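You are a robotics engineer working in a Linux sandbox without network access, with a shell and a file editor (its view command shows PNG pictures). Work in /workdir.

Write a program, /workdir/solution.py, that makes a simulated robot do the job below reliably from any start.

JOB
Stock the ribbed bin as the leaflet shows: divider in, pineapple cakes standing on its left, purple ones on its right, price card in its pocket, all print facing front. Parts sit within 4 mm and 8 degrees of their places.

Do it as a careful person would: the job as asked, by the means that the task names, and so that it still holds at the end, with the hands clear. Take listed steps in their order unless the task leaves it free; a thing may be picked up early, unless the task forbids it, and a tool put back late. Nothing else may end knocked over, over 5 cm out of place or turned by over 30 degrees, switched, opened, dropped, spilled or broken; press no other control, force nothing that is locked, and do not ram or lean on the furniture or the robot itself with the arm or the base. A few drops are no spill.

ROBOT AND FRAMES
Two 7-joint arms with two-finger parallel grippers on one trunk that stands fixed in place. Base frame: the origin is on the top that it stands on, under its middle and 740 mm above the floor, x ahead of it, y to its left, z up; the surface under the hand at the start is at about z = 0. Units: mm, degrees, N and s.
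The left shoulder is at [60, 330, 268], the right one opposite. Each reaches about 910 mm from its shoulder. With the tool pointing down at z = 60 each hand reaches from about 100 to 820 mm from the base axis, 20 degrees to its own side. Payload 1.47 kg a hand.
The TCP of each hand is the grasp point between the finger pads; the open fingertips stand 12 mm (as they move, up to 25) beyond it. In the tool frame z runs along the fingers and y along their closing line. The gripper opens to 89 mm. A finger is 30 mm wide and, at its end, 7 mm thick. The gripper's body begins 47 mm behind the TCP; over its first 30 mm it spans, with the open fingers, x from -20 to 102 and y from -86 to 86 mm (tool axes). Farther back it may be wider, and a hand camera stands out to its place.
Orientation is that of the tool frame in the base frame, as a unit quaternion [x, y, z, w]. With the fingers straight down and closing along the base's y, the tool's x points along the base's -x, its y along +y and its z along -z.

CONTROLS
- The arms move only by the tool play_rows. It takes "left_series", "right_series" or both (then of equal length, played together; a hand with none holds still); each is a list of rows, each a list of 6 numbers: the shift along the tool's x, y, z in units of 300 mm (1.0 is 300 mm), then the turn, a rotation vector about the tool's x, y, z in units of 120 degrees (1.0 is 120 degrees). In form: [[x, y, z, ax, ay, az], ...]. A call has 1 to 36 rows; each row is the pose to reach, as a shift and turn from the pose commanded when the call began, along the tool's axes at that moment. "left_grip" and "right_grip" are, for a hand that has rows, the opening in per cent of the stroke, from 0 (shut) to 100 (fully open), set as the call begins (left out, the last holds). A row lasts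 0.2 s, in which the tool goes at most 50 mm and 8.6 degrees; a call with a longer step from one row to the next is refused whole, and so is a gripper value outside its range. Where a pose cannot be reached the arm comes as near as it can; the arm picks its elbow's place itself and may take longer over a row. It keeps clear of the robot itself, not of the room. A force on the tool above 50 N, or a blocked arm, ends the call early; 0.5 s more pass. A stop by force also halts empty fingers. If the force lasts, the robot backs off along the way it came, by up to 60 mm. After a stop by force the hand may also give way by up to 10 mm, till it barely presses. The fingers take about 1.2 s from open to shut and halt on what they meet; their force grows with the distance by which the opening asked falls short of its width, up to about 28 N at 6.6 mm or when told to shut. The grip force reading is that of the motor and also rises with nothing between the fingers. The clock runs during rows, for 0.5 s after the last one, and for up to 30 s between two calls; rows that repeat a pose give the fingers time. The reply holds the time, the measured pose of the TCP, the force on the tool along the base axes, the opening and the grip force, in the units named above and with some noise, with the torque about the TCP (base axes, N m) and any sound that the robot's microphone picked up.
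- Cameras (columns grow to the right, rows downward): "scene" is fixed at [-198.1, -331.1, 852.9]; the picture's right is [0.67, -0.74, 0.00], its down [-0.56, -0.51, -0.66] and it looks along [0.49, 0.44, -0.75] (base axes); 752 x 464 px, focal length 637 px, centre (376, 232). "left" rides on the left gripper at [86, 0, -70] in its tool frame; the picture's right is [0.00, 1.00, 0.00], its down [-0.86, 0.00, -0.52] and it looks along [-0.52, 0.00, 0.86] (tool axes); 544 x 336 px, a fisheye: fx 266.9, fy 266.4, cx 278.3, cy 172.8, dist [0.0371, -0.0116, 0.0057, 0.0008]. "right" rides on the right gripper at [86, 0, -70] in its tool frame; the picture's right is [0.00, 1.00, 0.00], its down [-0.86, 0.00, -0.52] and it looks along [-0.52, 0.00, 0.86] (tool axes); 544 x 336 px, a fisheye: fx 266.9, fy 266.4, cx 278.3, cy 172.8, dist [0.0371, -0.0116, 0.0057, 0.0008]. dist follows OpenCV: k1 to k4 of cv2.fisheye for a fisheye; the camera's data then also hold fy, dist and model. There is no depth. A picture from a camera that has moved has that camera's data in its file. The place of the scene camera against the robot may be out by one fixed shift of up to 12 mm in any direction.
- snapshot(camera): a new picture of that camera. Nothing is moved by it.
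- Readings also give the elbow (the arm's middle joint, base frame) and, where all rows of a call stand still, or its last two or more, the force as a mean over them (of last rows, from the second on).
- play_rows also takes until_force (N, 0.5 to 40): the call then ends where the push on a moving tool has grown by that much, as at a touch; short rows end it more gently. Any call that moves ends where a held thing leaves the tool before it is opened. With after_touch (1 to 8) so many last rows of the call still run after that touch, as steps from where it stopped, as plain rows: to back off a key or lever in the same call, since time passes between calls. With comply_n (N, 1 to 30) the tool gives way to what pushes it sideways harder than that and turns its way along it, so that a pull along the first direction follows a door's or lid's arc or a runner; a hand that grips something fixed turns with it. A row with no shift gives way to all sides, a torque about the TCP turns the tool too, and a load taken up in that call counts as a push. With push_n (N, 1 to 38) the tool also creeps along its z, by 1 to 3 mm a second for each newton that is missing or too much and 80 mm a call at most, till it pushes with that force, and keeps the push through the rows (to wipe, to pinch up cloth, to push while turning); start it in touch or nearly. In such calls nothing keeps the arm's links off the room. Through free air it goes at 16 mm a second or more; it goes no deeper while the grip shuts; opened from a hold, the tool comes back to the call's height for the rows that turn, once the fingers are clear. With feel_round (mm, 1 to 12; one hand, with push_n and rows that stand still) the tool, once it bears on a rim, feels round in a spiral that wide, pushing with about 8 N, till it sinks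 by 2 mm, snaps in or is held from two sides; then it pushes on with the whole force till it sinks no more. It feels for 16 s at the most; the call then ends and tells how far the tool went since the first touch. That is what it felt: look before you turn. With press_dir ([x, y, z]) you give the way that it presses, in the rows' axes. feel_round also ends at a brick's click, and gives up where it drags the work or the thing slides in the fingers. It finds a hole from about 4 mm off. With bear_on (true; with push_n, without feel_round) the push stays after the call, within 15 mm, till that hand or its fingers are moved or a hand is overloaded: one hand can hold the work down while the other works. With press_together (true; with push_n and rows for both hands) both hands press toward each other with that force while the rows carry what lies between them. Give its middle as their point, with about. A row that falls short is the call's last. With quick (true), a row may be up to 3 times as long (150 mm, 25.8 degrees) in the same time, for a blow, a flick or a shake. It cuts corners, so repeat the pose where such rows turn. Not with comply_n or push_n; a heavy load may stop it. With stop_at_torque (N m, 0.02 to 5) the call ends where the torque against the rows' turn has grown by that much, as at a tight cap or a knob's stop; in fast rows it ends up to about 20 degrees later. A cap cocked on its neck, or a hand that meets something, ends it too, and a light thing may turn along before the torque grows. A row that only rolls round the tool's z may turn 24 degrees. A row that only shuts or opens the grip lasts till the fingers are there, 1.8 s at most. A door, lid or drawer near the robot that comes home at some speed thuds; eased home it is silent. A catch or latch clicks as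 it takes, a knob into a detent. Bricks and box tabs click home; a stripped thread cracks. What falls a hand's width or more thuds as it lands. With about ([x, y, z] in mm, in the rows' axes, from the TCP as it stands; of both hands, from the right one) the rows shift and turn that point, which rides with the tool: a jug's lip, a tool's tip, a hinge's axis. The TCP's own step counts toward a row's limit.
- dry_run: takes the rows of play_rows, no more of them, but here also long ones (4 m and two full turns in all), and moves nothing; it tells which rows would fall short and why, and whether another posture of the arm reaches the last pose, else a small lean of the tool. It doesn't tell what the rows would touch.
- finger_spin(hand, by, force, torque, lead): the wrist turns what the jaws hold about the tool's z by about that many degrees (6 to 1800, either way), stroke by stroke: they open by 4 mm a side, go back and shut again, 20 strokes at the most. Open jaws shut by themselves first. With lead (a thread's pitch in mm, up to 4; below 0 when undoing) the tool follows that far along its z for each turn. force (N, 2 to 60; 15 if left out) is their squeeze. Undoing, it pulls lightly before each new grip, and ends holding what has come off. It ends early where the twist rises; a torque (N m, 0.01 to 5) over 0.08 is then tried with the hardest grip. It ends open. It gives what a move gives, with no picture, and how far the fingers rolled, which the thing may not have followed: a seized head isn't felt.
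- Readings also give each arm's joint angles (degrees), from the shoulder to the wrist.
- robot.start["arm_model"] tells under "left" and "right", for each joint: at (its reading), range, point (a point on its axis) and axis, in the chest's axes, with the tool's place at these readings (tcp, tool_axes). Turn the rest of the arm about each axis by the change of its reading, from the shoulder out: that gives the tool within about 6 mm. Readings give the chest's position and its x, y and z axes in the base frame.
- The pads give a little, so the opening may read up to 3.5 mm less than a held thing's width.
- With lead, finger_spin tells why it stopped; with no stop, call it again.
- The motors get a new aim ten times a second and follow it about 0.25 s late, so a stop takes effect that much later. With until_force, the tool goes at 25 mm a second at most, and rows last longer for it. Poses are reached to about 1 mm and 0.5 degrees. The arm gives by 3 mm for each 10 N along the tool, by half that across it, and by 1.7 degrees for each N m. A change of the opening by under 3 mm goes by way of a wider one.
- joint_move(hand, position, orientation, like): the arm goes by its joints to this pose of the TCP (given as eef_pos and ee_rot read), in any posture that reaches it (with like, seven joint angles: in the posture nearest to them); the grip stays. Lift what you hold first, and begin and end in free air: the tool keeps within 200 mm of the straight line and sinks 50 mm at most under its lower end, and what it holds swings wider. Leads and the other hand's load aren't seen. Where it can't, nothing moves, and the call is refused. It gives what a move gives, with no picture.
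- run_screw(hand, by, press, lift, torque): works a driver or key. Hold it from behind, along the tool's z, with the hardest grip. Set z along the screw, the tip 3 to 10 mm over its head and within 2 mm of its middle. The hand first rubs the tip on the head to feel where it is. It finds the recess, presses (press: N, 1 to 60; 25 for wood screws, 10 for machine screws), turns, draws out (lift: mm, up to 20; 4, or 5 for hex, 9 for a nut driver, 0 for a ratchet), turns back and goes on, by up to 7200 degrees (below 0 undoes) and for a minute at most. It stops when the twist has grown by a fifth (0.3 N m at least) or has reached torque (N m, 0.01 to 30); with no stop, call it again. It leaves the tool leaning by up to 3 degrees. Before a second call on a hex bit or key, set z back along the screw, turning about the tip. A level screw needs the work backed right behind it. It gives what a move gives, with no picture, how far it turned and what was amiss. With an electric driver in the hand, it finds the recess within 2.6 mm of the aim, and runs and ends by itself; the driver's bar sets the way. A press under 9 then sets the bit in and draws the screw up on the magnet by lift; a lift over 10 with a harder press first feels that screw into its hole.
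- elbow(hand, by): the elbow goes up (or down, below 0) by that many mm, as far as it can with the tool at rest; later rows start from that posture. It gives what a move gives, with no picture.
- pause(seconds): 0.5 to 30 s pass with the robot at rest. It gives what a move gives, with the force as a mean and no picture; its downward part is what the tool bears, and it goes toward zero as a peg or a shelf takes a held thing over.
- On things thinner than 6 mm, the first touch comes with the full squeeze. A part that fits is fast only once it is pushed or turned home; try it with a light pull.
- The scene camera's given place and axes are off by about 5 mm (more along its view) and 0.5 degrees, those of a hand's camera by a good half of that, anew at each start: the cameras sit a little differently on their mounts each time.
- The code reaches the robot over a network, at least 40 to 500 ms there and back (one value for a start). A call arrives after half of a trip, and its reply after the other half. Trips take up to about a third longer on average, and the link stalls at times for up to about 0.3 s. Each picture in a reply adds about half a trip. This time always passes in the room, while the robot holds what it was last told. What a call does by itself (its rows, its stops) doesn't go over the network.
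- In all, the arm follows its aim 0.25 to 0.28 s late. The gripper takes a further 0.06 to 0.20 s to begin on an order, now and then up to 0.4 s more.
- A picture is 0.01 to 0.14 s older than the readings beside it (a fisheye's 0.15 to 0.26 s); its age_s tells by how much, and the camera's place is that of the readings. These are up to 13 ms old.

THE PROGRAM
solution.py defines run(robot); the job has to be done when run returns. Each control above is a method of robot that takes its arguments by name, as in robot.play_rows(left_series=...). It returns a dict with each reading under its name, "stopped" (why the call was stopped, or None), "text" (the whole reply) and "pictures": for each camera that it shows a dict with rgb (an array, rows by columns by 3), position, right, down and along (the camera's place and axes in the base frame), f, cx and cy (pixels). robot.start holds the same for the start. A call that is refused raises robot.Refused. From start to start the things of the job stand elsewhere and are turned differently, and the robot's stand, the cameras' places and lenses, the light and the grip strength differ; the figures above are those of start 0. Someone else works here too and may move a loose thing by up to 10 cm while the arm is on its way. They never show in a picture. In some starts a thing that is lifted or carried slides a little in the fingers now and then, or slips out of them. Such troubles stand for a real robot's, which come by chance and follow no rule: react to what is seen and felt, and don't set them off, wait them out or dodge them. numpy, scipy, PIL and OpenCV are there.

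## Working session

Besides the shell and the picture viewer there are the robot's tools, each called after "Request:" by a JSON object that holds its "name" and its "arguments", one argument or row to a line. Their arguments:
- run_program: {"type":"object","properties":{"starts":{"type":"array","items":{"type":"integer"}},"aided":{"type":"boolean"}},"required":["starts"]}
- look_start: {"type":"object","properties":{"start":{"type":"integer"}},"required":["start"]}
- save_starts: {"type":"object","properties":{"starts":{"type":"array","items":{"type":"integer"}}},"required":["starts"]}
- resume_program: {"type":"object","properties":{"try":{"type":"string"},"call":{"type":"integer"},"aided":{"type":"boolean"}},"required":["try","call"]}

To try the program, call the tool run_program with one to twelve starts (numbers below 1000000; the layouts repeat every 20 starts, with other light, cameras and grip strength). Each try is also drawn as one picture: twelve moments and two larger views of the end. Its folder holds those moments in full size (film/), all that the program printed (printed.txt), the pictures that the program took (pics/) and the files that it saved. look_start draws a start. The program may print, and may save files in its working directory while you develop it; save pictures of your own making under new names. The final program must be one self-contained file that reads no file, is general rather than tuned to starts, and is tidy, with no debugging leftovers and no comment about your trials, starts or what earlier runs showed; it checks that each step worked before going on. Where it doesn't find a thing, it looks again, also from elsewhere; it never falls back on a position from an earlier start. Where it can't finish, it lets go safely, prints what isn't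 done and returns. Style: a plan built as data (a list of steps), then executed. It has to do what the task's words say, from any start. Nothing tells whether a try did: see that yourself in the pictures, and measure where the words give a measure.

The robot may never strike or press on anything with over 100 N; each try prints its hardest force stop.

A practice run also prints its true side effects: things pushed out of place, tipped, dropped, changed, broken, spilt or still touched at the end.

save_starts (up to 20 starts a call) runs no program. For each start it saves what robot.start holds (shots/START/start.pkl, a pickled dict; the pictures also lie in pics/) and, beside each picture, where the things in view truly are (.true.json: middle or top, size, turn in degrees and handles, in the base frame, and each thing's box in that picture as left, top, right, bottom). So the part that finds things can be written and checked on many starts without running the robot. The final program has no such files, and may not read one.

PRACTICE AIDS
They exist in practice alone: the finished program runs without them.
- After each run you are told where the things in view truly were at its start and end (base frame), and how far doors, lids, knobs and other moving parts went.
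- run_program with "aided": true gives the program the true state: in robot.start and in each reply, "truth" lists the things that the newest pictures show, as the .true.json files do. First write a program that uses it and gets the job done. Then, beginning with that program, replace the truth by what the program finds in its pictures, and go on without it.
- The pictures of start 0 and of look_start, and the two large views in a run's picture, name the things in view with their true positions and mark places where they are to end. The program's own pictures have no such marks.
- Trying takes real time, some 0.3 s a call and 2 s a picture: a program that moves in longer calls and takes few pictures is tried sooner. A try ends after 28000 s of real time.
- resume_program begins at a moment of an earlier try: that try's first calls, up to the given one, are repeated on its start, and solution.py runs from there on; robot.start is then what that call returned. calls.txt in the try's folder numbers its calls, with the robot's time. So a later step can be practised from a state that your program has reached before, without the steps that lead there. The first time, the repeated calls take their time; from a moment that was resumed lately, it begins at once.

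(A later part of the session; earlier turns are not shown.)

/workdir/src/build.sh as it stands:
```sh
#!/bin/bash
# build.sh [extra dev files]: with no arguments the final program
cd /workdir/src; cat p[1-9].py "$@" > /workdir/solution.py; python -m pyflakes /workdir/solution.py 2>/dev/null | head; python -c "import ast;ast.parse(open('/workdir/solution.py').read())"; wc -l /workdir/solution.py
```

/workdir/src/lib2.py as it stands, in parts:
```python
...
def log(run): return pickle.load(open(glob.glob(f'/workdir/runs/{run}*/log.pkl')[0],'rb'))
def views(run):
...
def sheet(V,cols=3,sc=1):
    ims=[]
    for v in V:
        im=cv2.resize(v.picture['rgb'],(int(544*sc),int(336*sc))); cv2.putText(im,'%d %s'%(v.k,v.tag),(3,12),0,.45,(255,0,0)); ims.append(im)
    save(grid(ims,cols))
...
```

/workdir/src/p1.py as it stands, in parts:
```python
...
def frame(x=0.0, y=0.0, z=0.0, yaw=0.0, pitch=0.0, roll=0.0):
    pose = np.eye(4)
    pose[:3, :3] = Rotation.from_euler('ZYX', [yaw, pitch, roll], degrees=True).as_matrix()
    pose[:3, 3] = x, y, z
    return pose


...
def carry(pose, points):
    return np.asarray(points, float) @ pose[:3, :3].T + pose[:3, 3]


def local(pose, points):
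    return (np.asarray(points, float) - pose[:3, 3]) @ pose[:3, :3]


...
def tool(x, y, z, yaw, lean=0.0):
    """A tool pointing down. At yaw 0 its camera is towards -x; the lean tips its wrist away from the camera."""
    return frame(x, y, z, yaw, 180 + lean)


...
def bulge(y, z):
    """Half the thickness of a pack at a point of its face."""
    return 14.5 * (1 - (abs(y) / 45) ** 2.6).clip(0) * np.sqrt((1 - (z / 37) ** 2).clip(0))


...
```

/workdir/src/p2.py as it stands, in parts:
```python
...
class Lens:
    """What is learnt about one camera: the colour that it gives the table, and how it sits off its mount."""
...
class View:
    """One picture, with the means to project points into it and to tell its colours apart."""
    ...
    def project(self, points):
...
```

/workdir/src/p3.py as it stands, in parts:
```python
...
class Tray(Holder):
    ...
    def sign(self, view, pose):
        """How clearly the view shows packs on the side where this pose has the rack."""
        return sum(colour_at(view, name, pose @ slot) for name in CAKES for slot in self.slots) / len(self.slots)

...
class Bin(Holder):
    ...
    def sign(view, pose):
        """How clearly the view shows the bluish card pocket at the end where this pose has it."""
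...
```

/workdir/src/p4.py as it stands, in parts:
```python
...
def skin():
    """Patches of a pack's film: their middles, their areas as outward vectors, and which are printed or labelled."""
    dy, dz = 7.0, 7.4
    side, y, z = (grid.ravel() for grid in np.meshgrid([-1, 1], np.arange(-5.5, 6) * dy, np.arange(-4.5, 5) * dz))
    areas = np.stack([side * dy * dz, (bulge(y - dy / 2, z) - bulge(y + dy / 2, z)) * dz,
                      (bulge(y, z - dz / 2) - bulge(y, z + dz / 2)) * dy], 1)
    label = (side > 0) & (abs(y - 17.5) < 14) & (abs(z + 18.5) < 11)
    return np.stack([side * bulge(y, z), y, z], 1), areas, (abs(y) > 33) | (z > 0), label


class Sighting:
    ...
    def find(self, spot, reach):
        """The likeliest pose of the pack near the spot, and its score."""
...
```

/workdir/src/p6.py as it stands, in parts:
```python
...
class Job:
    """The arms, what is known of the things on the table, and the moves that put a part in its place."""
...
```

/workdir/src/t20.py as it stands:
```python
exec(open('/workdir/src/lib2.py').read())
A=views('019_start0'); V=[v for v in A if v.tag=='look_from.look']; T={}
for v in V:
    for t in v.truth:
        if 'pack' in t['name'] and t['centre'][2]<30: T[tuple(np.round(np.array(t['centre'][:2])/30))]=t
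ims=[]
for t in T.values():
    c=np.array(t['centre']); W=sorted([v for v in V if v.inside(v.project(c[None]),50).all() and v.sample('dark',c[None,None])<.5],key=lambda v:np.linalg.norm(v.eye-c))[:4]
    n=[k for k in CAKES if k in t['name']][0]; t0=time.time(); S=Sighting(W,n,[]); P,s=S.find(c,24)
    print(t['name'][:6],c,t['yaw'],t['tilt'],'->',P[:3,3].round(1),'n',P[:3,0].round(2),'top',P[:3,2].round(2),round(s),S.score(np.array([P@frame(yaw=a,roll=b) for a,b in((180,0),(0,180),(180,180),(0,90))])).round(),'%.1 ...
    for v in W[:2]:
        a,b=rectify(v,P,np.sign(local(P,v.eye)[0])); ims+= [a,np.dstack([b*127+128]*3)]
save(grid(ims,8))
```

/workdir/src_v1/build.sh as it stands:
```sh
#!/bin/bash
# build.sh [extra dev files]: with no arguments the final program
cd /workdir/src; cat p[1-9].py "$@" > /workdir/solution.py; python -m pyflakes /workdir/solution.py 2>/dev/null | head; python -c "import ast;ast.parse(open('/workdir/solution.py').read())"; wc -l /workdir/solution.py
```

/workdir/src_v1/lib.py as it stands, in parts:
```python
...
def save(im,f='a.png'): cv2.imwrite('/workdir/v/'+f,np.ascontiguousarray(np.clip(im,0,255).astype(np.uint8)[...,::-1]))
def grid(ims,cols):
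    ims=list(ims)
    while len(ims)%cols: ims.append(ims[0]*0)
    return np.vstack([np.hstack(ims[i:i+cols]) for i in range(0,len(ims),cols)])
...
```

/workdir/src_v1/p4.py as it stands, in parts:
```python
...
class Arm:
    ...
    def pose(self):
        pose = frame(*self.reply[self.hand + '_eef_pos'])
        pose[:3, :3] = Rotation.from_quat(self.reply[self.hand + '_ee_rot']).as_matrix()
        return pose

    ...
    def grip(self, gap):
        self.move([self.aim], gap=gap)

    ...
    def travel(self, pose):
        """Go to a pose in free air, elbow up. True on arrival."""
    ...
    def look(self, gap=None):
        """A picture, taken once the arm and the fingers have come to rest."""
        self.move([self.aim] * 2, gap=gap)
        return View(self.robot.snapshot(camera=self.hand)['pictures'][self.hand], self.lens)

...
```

View /workdir/v/a.png

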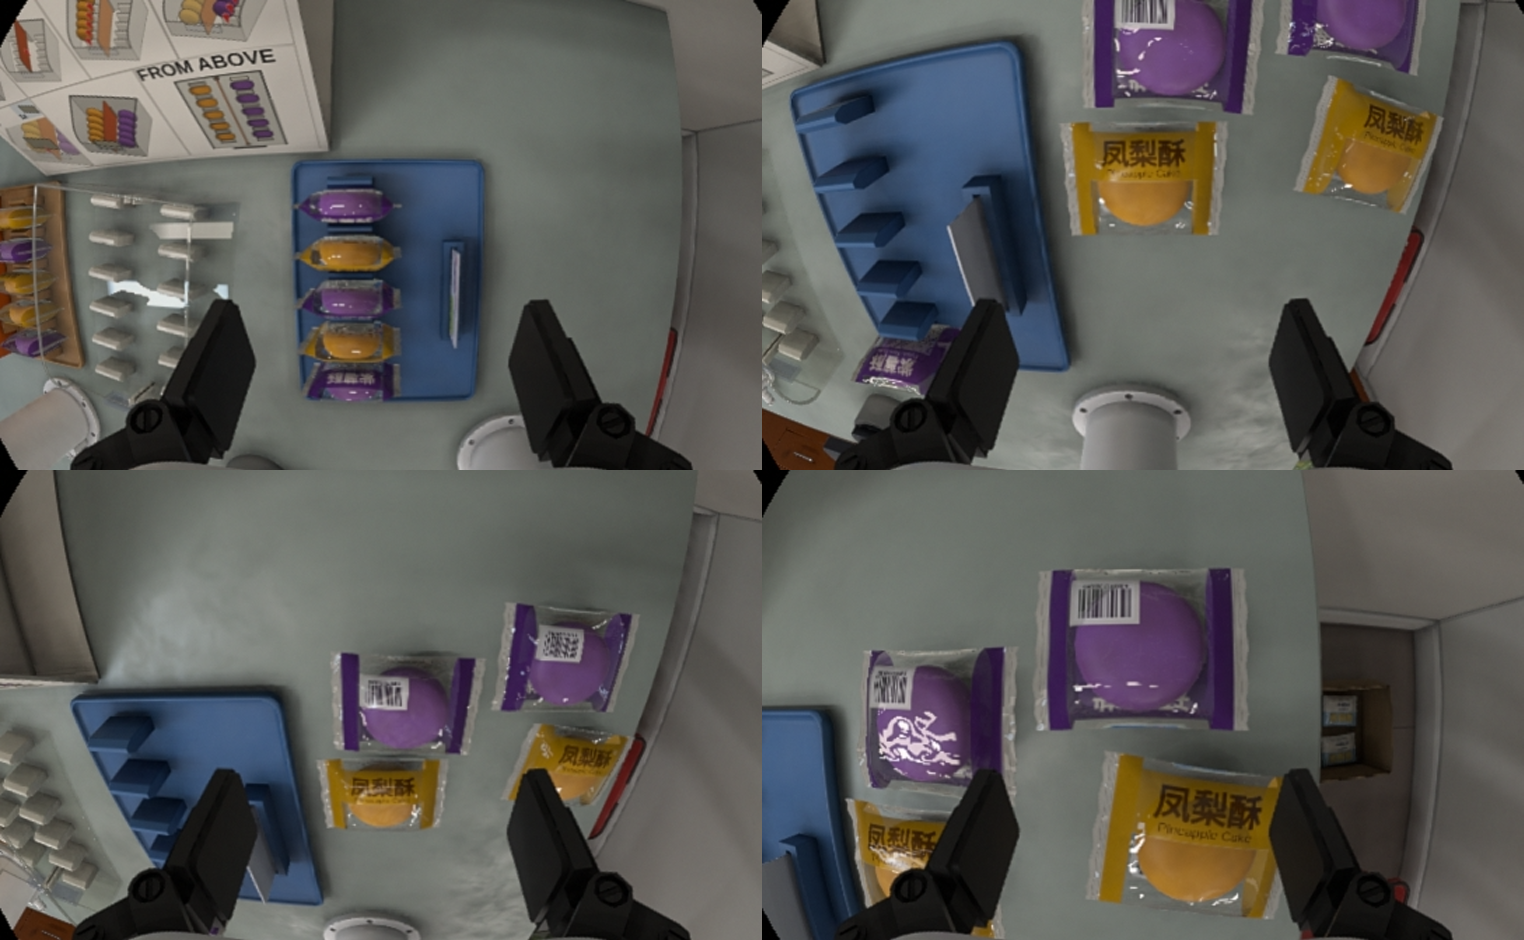

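```bash
cd /workdir/src; cat > t19.py <<'EOF'
exec(open('/workdir/src/lib2.py').read())
A=views('019_start0'); print([(v.k,v.tag) for v in A][-18:])
for v in A[-6:-4]: print(v.k,[t for t in v.truth if t['centre'][1]<-290])
EOF
python t19.py
```

```text
[(51, 'g.pick.look'), (65, 'g.pick.look'), (82, 'g.pick.look'), (96, 'g.pick.look'), (112, 'look_from.look'), (115, 'look_from.look'), (118, 'look_from.look'), (121, 'look_from.look'), (124, 'look_from.look'), (127, 'look_from.look'), (130, 'look_from.look'), (135, 'look_from.look'), (138, 'look_from.look'), (141, 'look_from.look'), (144, 'look_from.look'), (147, 'look_from.look'), (150, 'look_from.look'), (153, 'look_from.look')]
138 []
141 []
```

```bash
cd /workdir/src; cat > t19.py <<'EOF'
exec(open('/workdir/src/lib2.py').read())
A=views('019_start0')
for v in A[-14::4]: print(v.k,[(t['name'][:6],t['centre'],t.get('tilt')) for t in v.truth])
EOF
python t19.py | cut -c1-700; ls ../runs/019_start0/pics | tail -3; cat ../runs/019_start0/pics/153_right*.json | head -c 600
```

```text
112 []
124 []
138 []
150 []
182_right.png
185_right.json
185_right.png
{"position": [450.9, -322.8, 175.8], "right": [-1.0, -0.0005, 0.0026], "down": [-0.0004, 0.9998, 0.0189], "along": [-0.0026, 0.0189, -0.9998], "f": 266.9, "cx": 278.3, "cy": 172.8, "fy": 266.4, "dist": [0.0371, -0.0116, 0.0057, 0.0008], "model": "fisheye", "age_s": 0.214}
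```

```bash
cd /workdir/src; cat > t19.py <<'EOF'
exec(open('/workdir/src/lib2.py').read())
A=views('019_start0')
print([(v.k,len(v.truth or [])) for v in A])
EOF
python t19.py; python - <<'EOF'
s=open('/workdir/src/t20.py').read()
a=s.index('for v in V:'); b=s.index('ims=[]')
s=s[:a]+"T={i:dict(name=n,centre=c,yaw=0,tilt=0) for i,(n,c) in enumerate([('pineapple',(330,-350,15)),('purple',(425,-350,15)),('pineapple',(350,-470,15)),('purple',(440,-470,15))])}\n"+s[b:]
s=s.replace('S.find(c,24)','S.find(c,40)')
open('/workdir/src/t20.py','w').write(s)
EOF
python t20.py
```

```text
[(5, 16), (8, 15), (11, 15), (14, 16), (17, 16), (20, 16), (23, 16), (28, 16), (31, 16), (34, 16), (37, 16), (40, 16), (43, 16), (46, 16), (51, 16), (65, 16), (82, 16), (96, 16), (112, 0), (115, 0), (118, 0), (121, 0), (124, 0), (127, 0), (130, 0), (135, 0), (138, 0), (141, 0), (144, 0), (147, 0), (150, 0), (153, 0)]
pineap [ 330 -350   15] 0 0 -> [ 330.1 -347.7   14.8] n [ 0.07  0.03 -1.  ] top [1.   0.   0.07] 3835 [3762. 2345. 1994. 1544.] 1.1s
purple [ 425 -350   15] 0 0 -> [ 413.8 -362.2   14.7] n [-0.04 -0.01  1.  ] top [-1.    0.03 -0.04] 2477 [2241. 1419. 1611.  377.] 1.0s
pineap [ 350 -470   15] 0 0 -> [ 355.6 -492.2   14.5] n [ 0.05  0.01 -1.  ] top [ 0.99 -0.16  0.04] 3424 [3364. 2153. 1784. 1563.] 1.0s
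purple [ 440 -470   15] 0 0 -> [ 450.7 -467.6   14.5] n [-0.04 -0.01  1.  ] top [-1.   -0.02 -0.04] 2897 [2685. 1337. 1577.  687.] 1.1s
```

View /workdir/v/a.png

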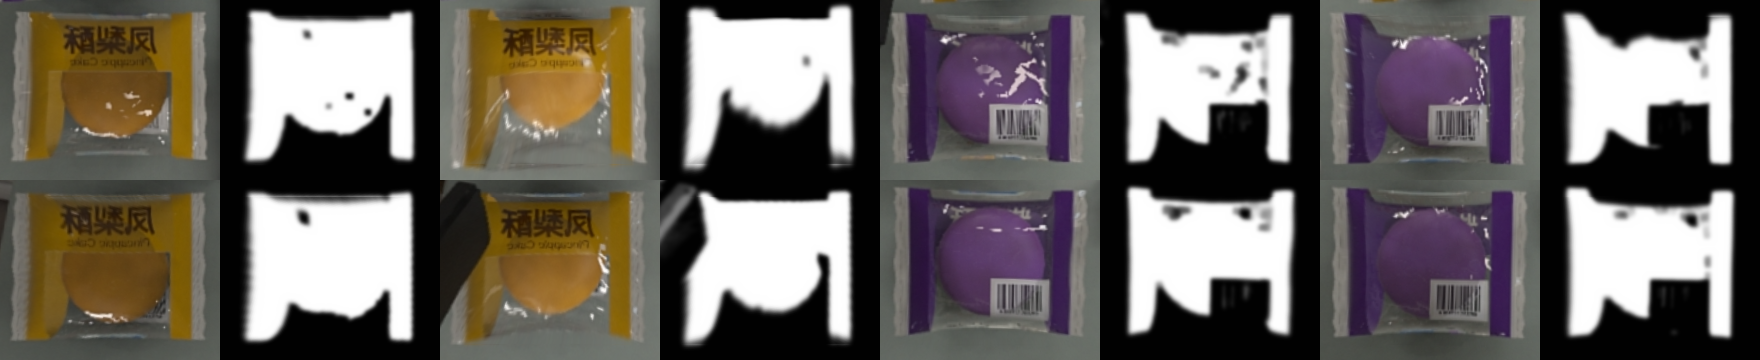

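```bash
cd /workdir/src; python - <<'EOF'
def sub(f,a,b):
    s=open(f).read(); assert s.count(a)==1,(f,a,s.count(a)); open(f,'w').write(s.replace(a,b))
sub('p4.py',"""    label = (side > 0) & (abs(y - 17.5) < 14) & (abs(z + 18.5) < 11)
    return np.stack([side * bulge(y, z), y, z], 1), areas, (abs(y) > 33) | (z > 0), label""",
"""    printed = (abs(y) > np.where(side < 0, 28, 33)) | ((z > 0) & ((side < 0) | (z < 30)))
    label = (side > 0) & (abs(y - 14) < 14) & (z < -8)
    return np.stack([side * bulge(y, z), y, z], 1), areas, printed, label""")
EOF
cat > x2.py <<'EOF'


def run(robot):
    job = Job(robot); R, L = job.arms
    R.travel(tool(350, -300, 300, 180))
    for yaw, gaps in ((90, (88, 60, 34, 0)), (180, (88,))):
        L.travel(tool(330, 80, 220, yaw))
        R.travel(tool(330, -110, 250, -90, 0) @ frame(pitch=-100) @ frame(x=-40, z=20) if 0 else frame(330, -130, 190, 0, 0, -90) @ frame(yaw=-90) @ frame(pitch=25))
        for gap in gaps:
            L.grip(gap); R.look(gap=88); print(gap, L.gap, L.pose.round(2).tolist())
EOF
./build.sh x2.py spy.py
```

```text
1192 /workdir/solution.py
```

Request:
{"name": "run_program", "arguments": {
  "starts": [0]
}}

```text
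start 0: the program ran to its end; ended at 42 s after 22 calls; force stops 0; side effects: none; picture: runs/020_start0/film.png
truly, at the start (base frame, mm): ribbed cake bin middle [260.0, 111.0, 53.0], turned -99.0 degrees; bin divider middle [285.0, 426.0, 52.0], turned -90.0 degrees; sleeved price card middle [285.0, -245.0, 37.0], turned -180.0 degrees; purple yam cake pack middle [197.0, 325.0, 45.0], turned -90.0 degrees; pineapple cake pack middle [241.0, 325.0, 45.0], turned -90.0 degrees; pineapple cake pack middle [285.0, 325.0, 45.0], turned 90.0 degrees; purple yam cake pack middle [329.0, 325.0, 45.0], turned -90.0 degrees; pineapple cake pack middle [373.0, 325.0, 45.0], turned -90.0 degrees; purple yam cake pack middle [197.0, -145.0, 45.0], turned 90.0 degrees; pineapple cake pack middle [241.0, -145.0, 45.0], turned -90.0 degrees; purple yam cake pack middle [285.0, -145.0, 45.0], turned -90.0 degrees; pineapple cake pack middle [329.0, -145.0, 45.0], turned -90.0 degrees; purple yam cake pack middle [373.0, -145.0, 45.0], turned -90.0 degrees; cake display leaflet middle [526.0, 90.0, 133.0], turned -90.0 degrees; blue cake tray middle [285.0, -180.0, 23.0], turned -90.0 degrees
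truly, at the end (base frame, mm): ribbed cake bin middle [260.0, 111.0, 53.0], turned -99.0 degrees; bin divider middle [285.0, 426.0, 52.0], turned -90.0 degrees; purple yam cake pack middle [197.0, 325.0, 45.0], turned -90.0 degrees; pineapple cake pack middle [241.0, 325.0, 45.0], turned -90.0 degrees; pineapple cake pack middle [285.0, 325.0, 45.0], turned 90.0 degrees; purple yam cake pack middle [329.0, 325.0, 45.0], turned -90.0 degrees; pineapple cake pack middle [373.0, 325.0, 45.0], turned -90.0 degrees; purple yam cake pack middle [197.0, -145.0, 45.0], turned 90.0 degrees; pineapple cake pack middle [241.0, -145.0, 45.0], turned -90.0 degrees; purple yam cake pack middle [285.0, -145.0, 45.0], turned -90.0 degrees; pineapple cake pack middle [329.0, -145.0, 45.0], turned -90.0 degrees; purple yam cake pack middle [373.0, -145.0, 45.0], turned -90.0 degrees; blue cake tray middle [285.0, -180.0, 23.0], turned -90.0 degrees; cake display leaflet middle [526.0, 90.0, 133.0], turned -90.0 degrees; brown cake tray middle [285.0, 360.0, 23.0], turned -90.0 degrees
===============================================================================================================================================================================================================================================================================================================================================================================================================================================================================================================================================================================================================================================================================================================================================================================================================================================================================================================================================================================================================================================================================================================================================================================================================================================================================================================================================================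====================================================================================================================================================================================================================================================================================================================================================================================================================================================================================================================================================================================================================================================================================================================================================================================================================================================================================================================================================================================================================================================================================================================================================================================================================================
```

```bash
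cd /workdir/src; grep -v '^====' ../runs/020_start0/printed.txt | cut -c1-200; cat > t21.py <<'EOF'
exec(open('/workdir/src/lib2.py').read())
L=log('020_start0'); ims=[]; lens=Lens()
for k,(name,tag,kw,r) in enumerate(L):
    if name!='snapshot': last=r; continue
    v=View(r['pictures']['right'],lens); P=frame(*last['left_eef_pos']); P[:3,:3]=Rotation.from_quat(last['left_ee_rot']).as_matrix()
    e=local(P,v.eye); print(e.round(),last['left_finger_gap'])
    a,z=np.meshgrid(np.arange(-110,110,.6),np.arange(-200,40,.6))
    side=abs(e[1])>abs(e[0])
    pts=np.dstack([a,0*a,z]) if side else np.dstack([0*a+np.sign(e[0])*12,a,z])
    im=cv2.remap(v.picture['rgb'],v.project(carry(P,pts)).astype(np.float32),None,cv2.INTER_CUBIC); im=(255*(im/255.)**.6).astype(np.uint8)
    for g in range(-100,101,20): im[::3,int((g+110)/.6)]=(255,0,0) if g else (0,255,0)
    for g in range(-180,41,20): im[min(int((g+200)/.6),399),::3]=(255,0,0) if g else (0,255,0)
    ims.append(im)
save(grid(ims,5))
EOF
python t21.py
```

```text
   #3 travel REFUSED it found no way there; nothing moved
88 88.9 [[-0.0, -1.0, 0.0, 330.0], [-1.0, 0.0, 0.0, 80.4], [-0.0, 0.0, -1.0, 219.8], [0.0, 0.0, 0.0, 1.0]]
60 60.1 [[-0.0, -1.0, 0.0, 330.0], [-1.0, 0.0, 0.0, 80.4], [-0.0, 0.0, -1.0, 219.8], [0.0, 0.0, 0.0, 1.0]]
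34 34.0 [[-0.0, -1.0, 0.0, 330.0], [-1.0, 0.0, 0.0, 80.4], [-0.0, 0.0, -1.0, 219.8], [0.0, 0.0, 0.0, 1.0]]
0 0.0 [[-0.0, -1.0, 0.0, 330.1], [-1.0, 0.0, 0.0, 80.4], [-0.0, 0.0, -1.0, 219.7], [0.0, 0.0, 0.0, 1.0]]
88 88.2 [[1.0, -0.0, -0.0, 330.3], [-0.0, -1.0, -0.0, 80.0], [-0.0, 0.0, -1.0, 220.0], [0.0, 0.0, 0.0, 1.0]]
calls 23
[310.  -1. -20.] 88.9
[310.  -1. -20.] 60.1
[310.  -1. -20.] 34.0
[310.  -1. -20.] 0.0
[  0. 310. -18.] 88.2
```

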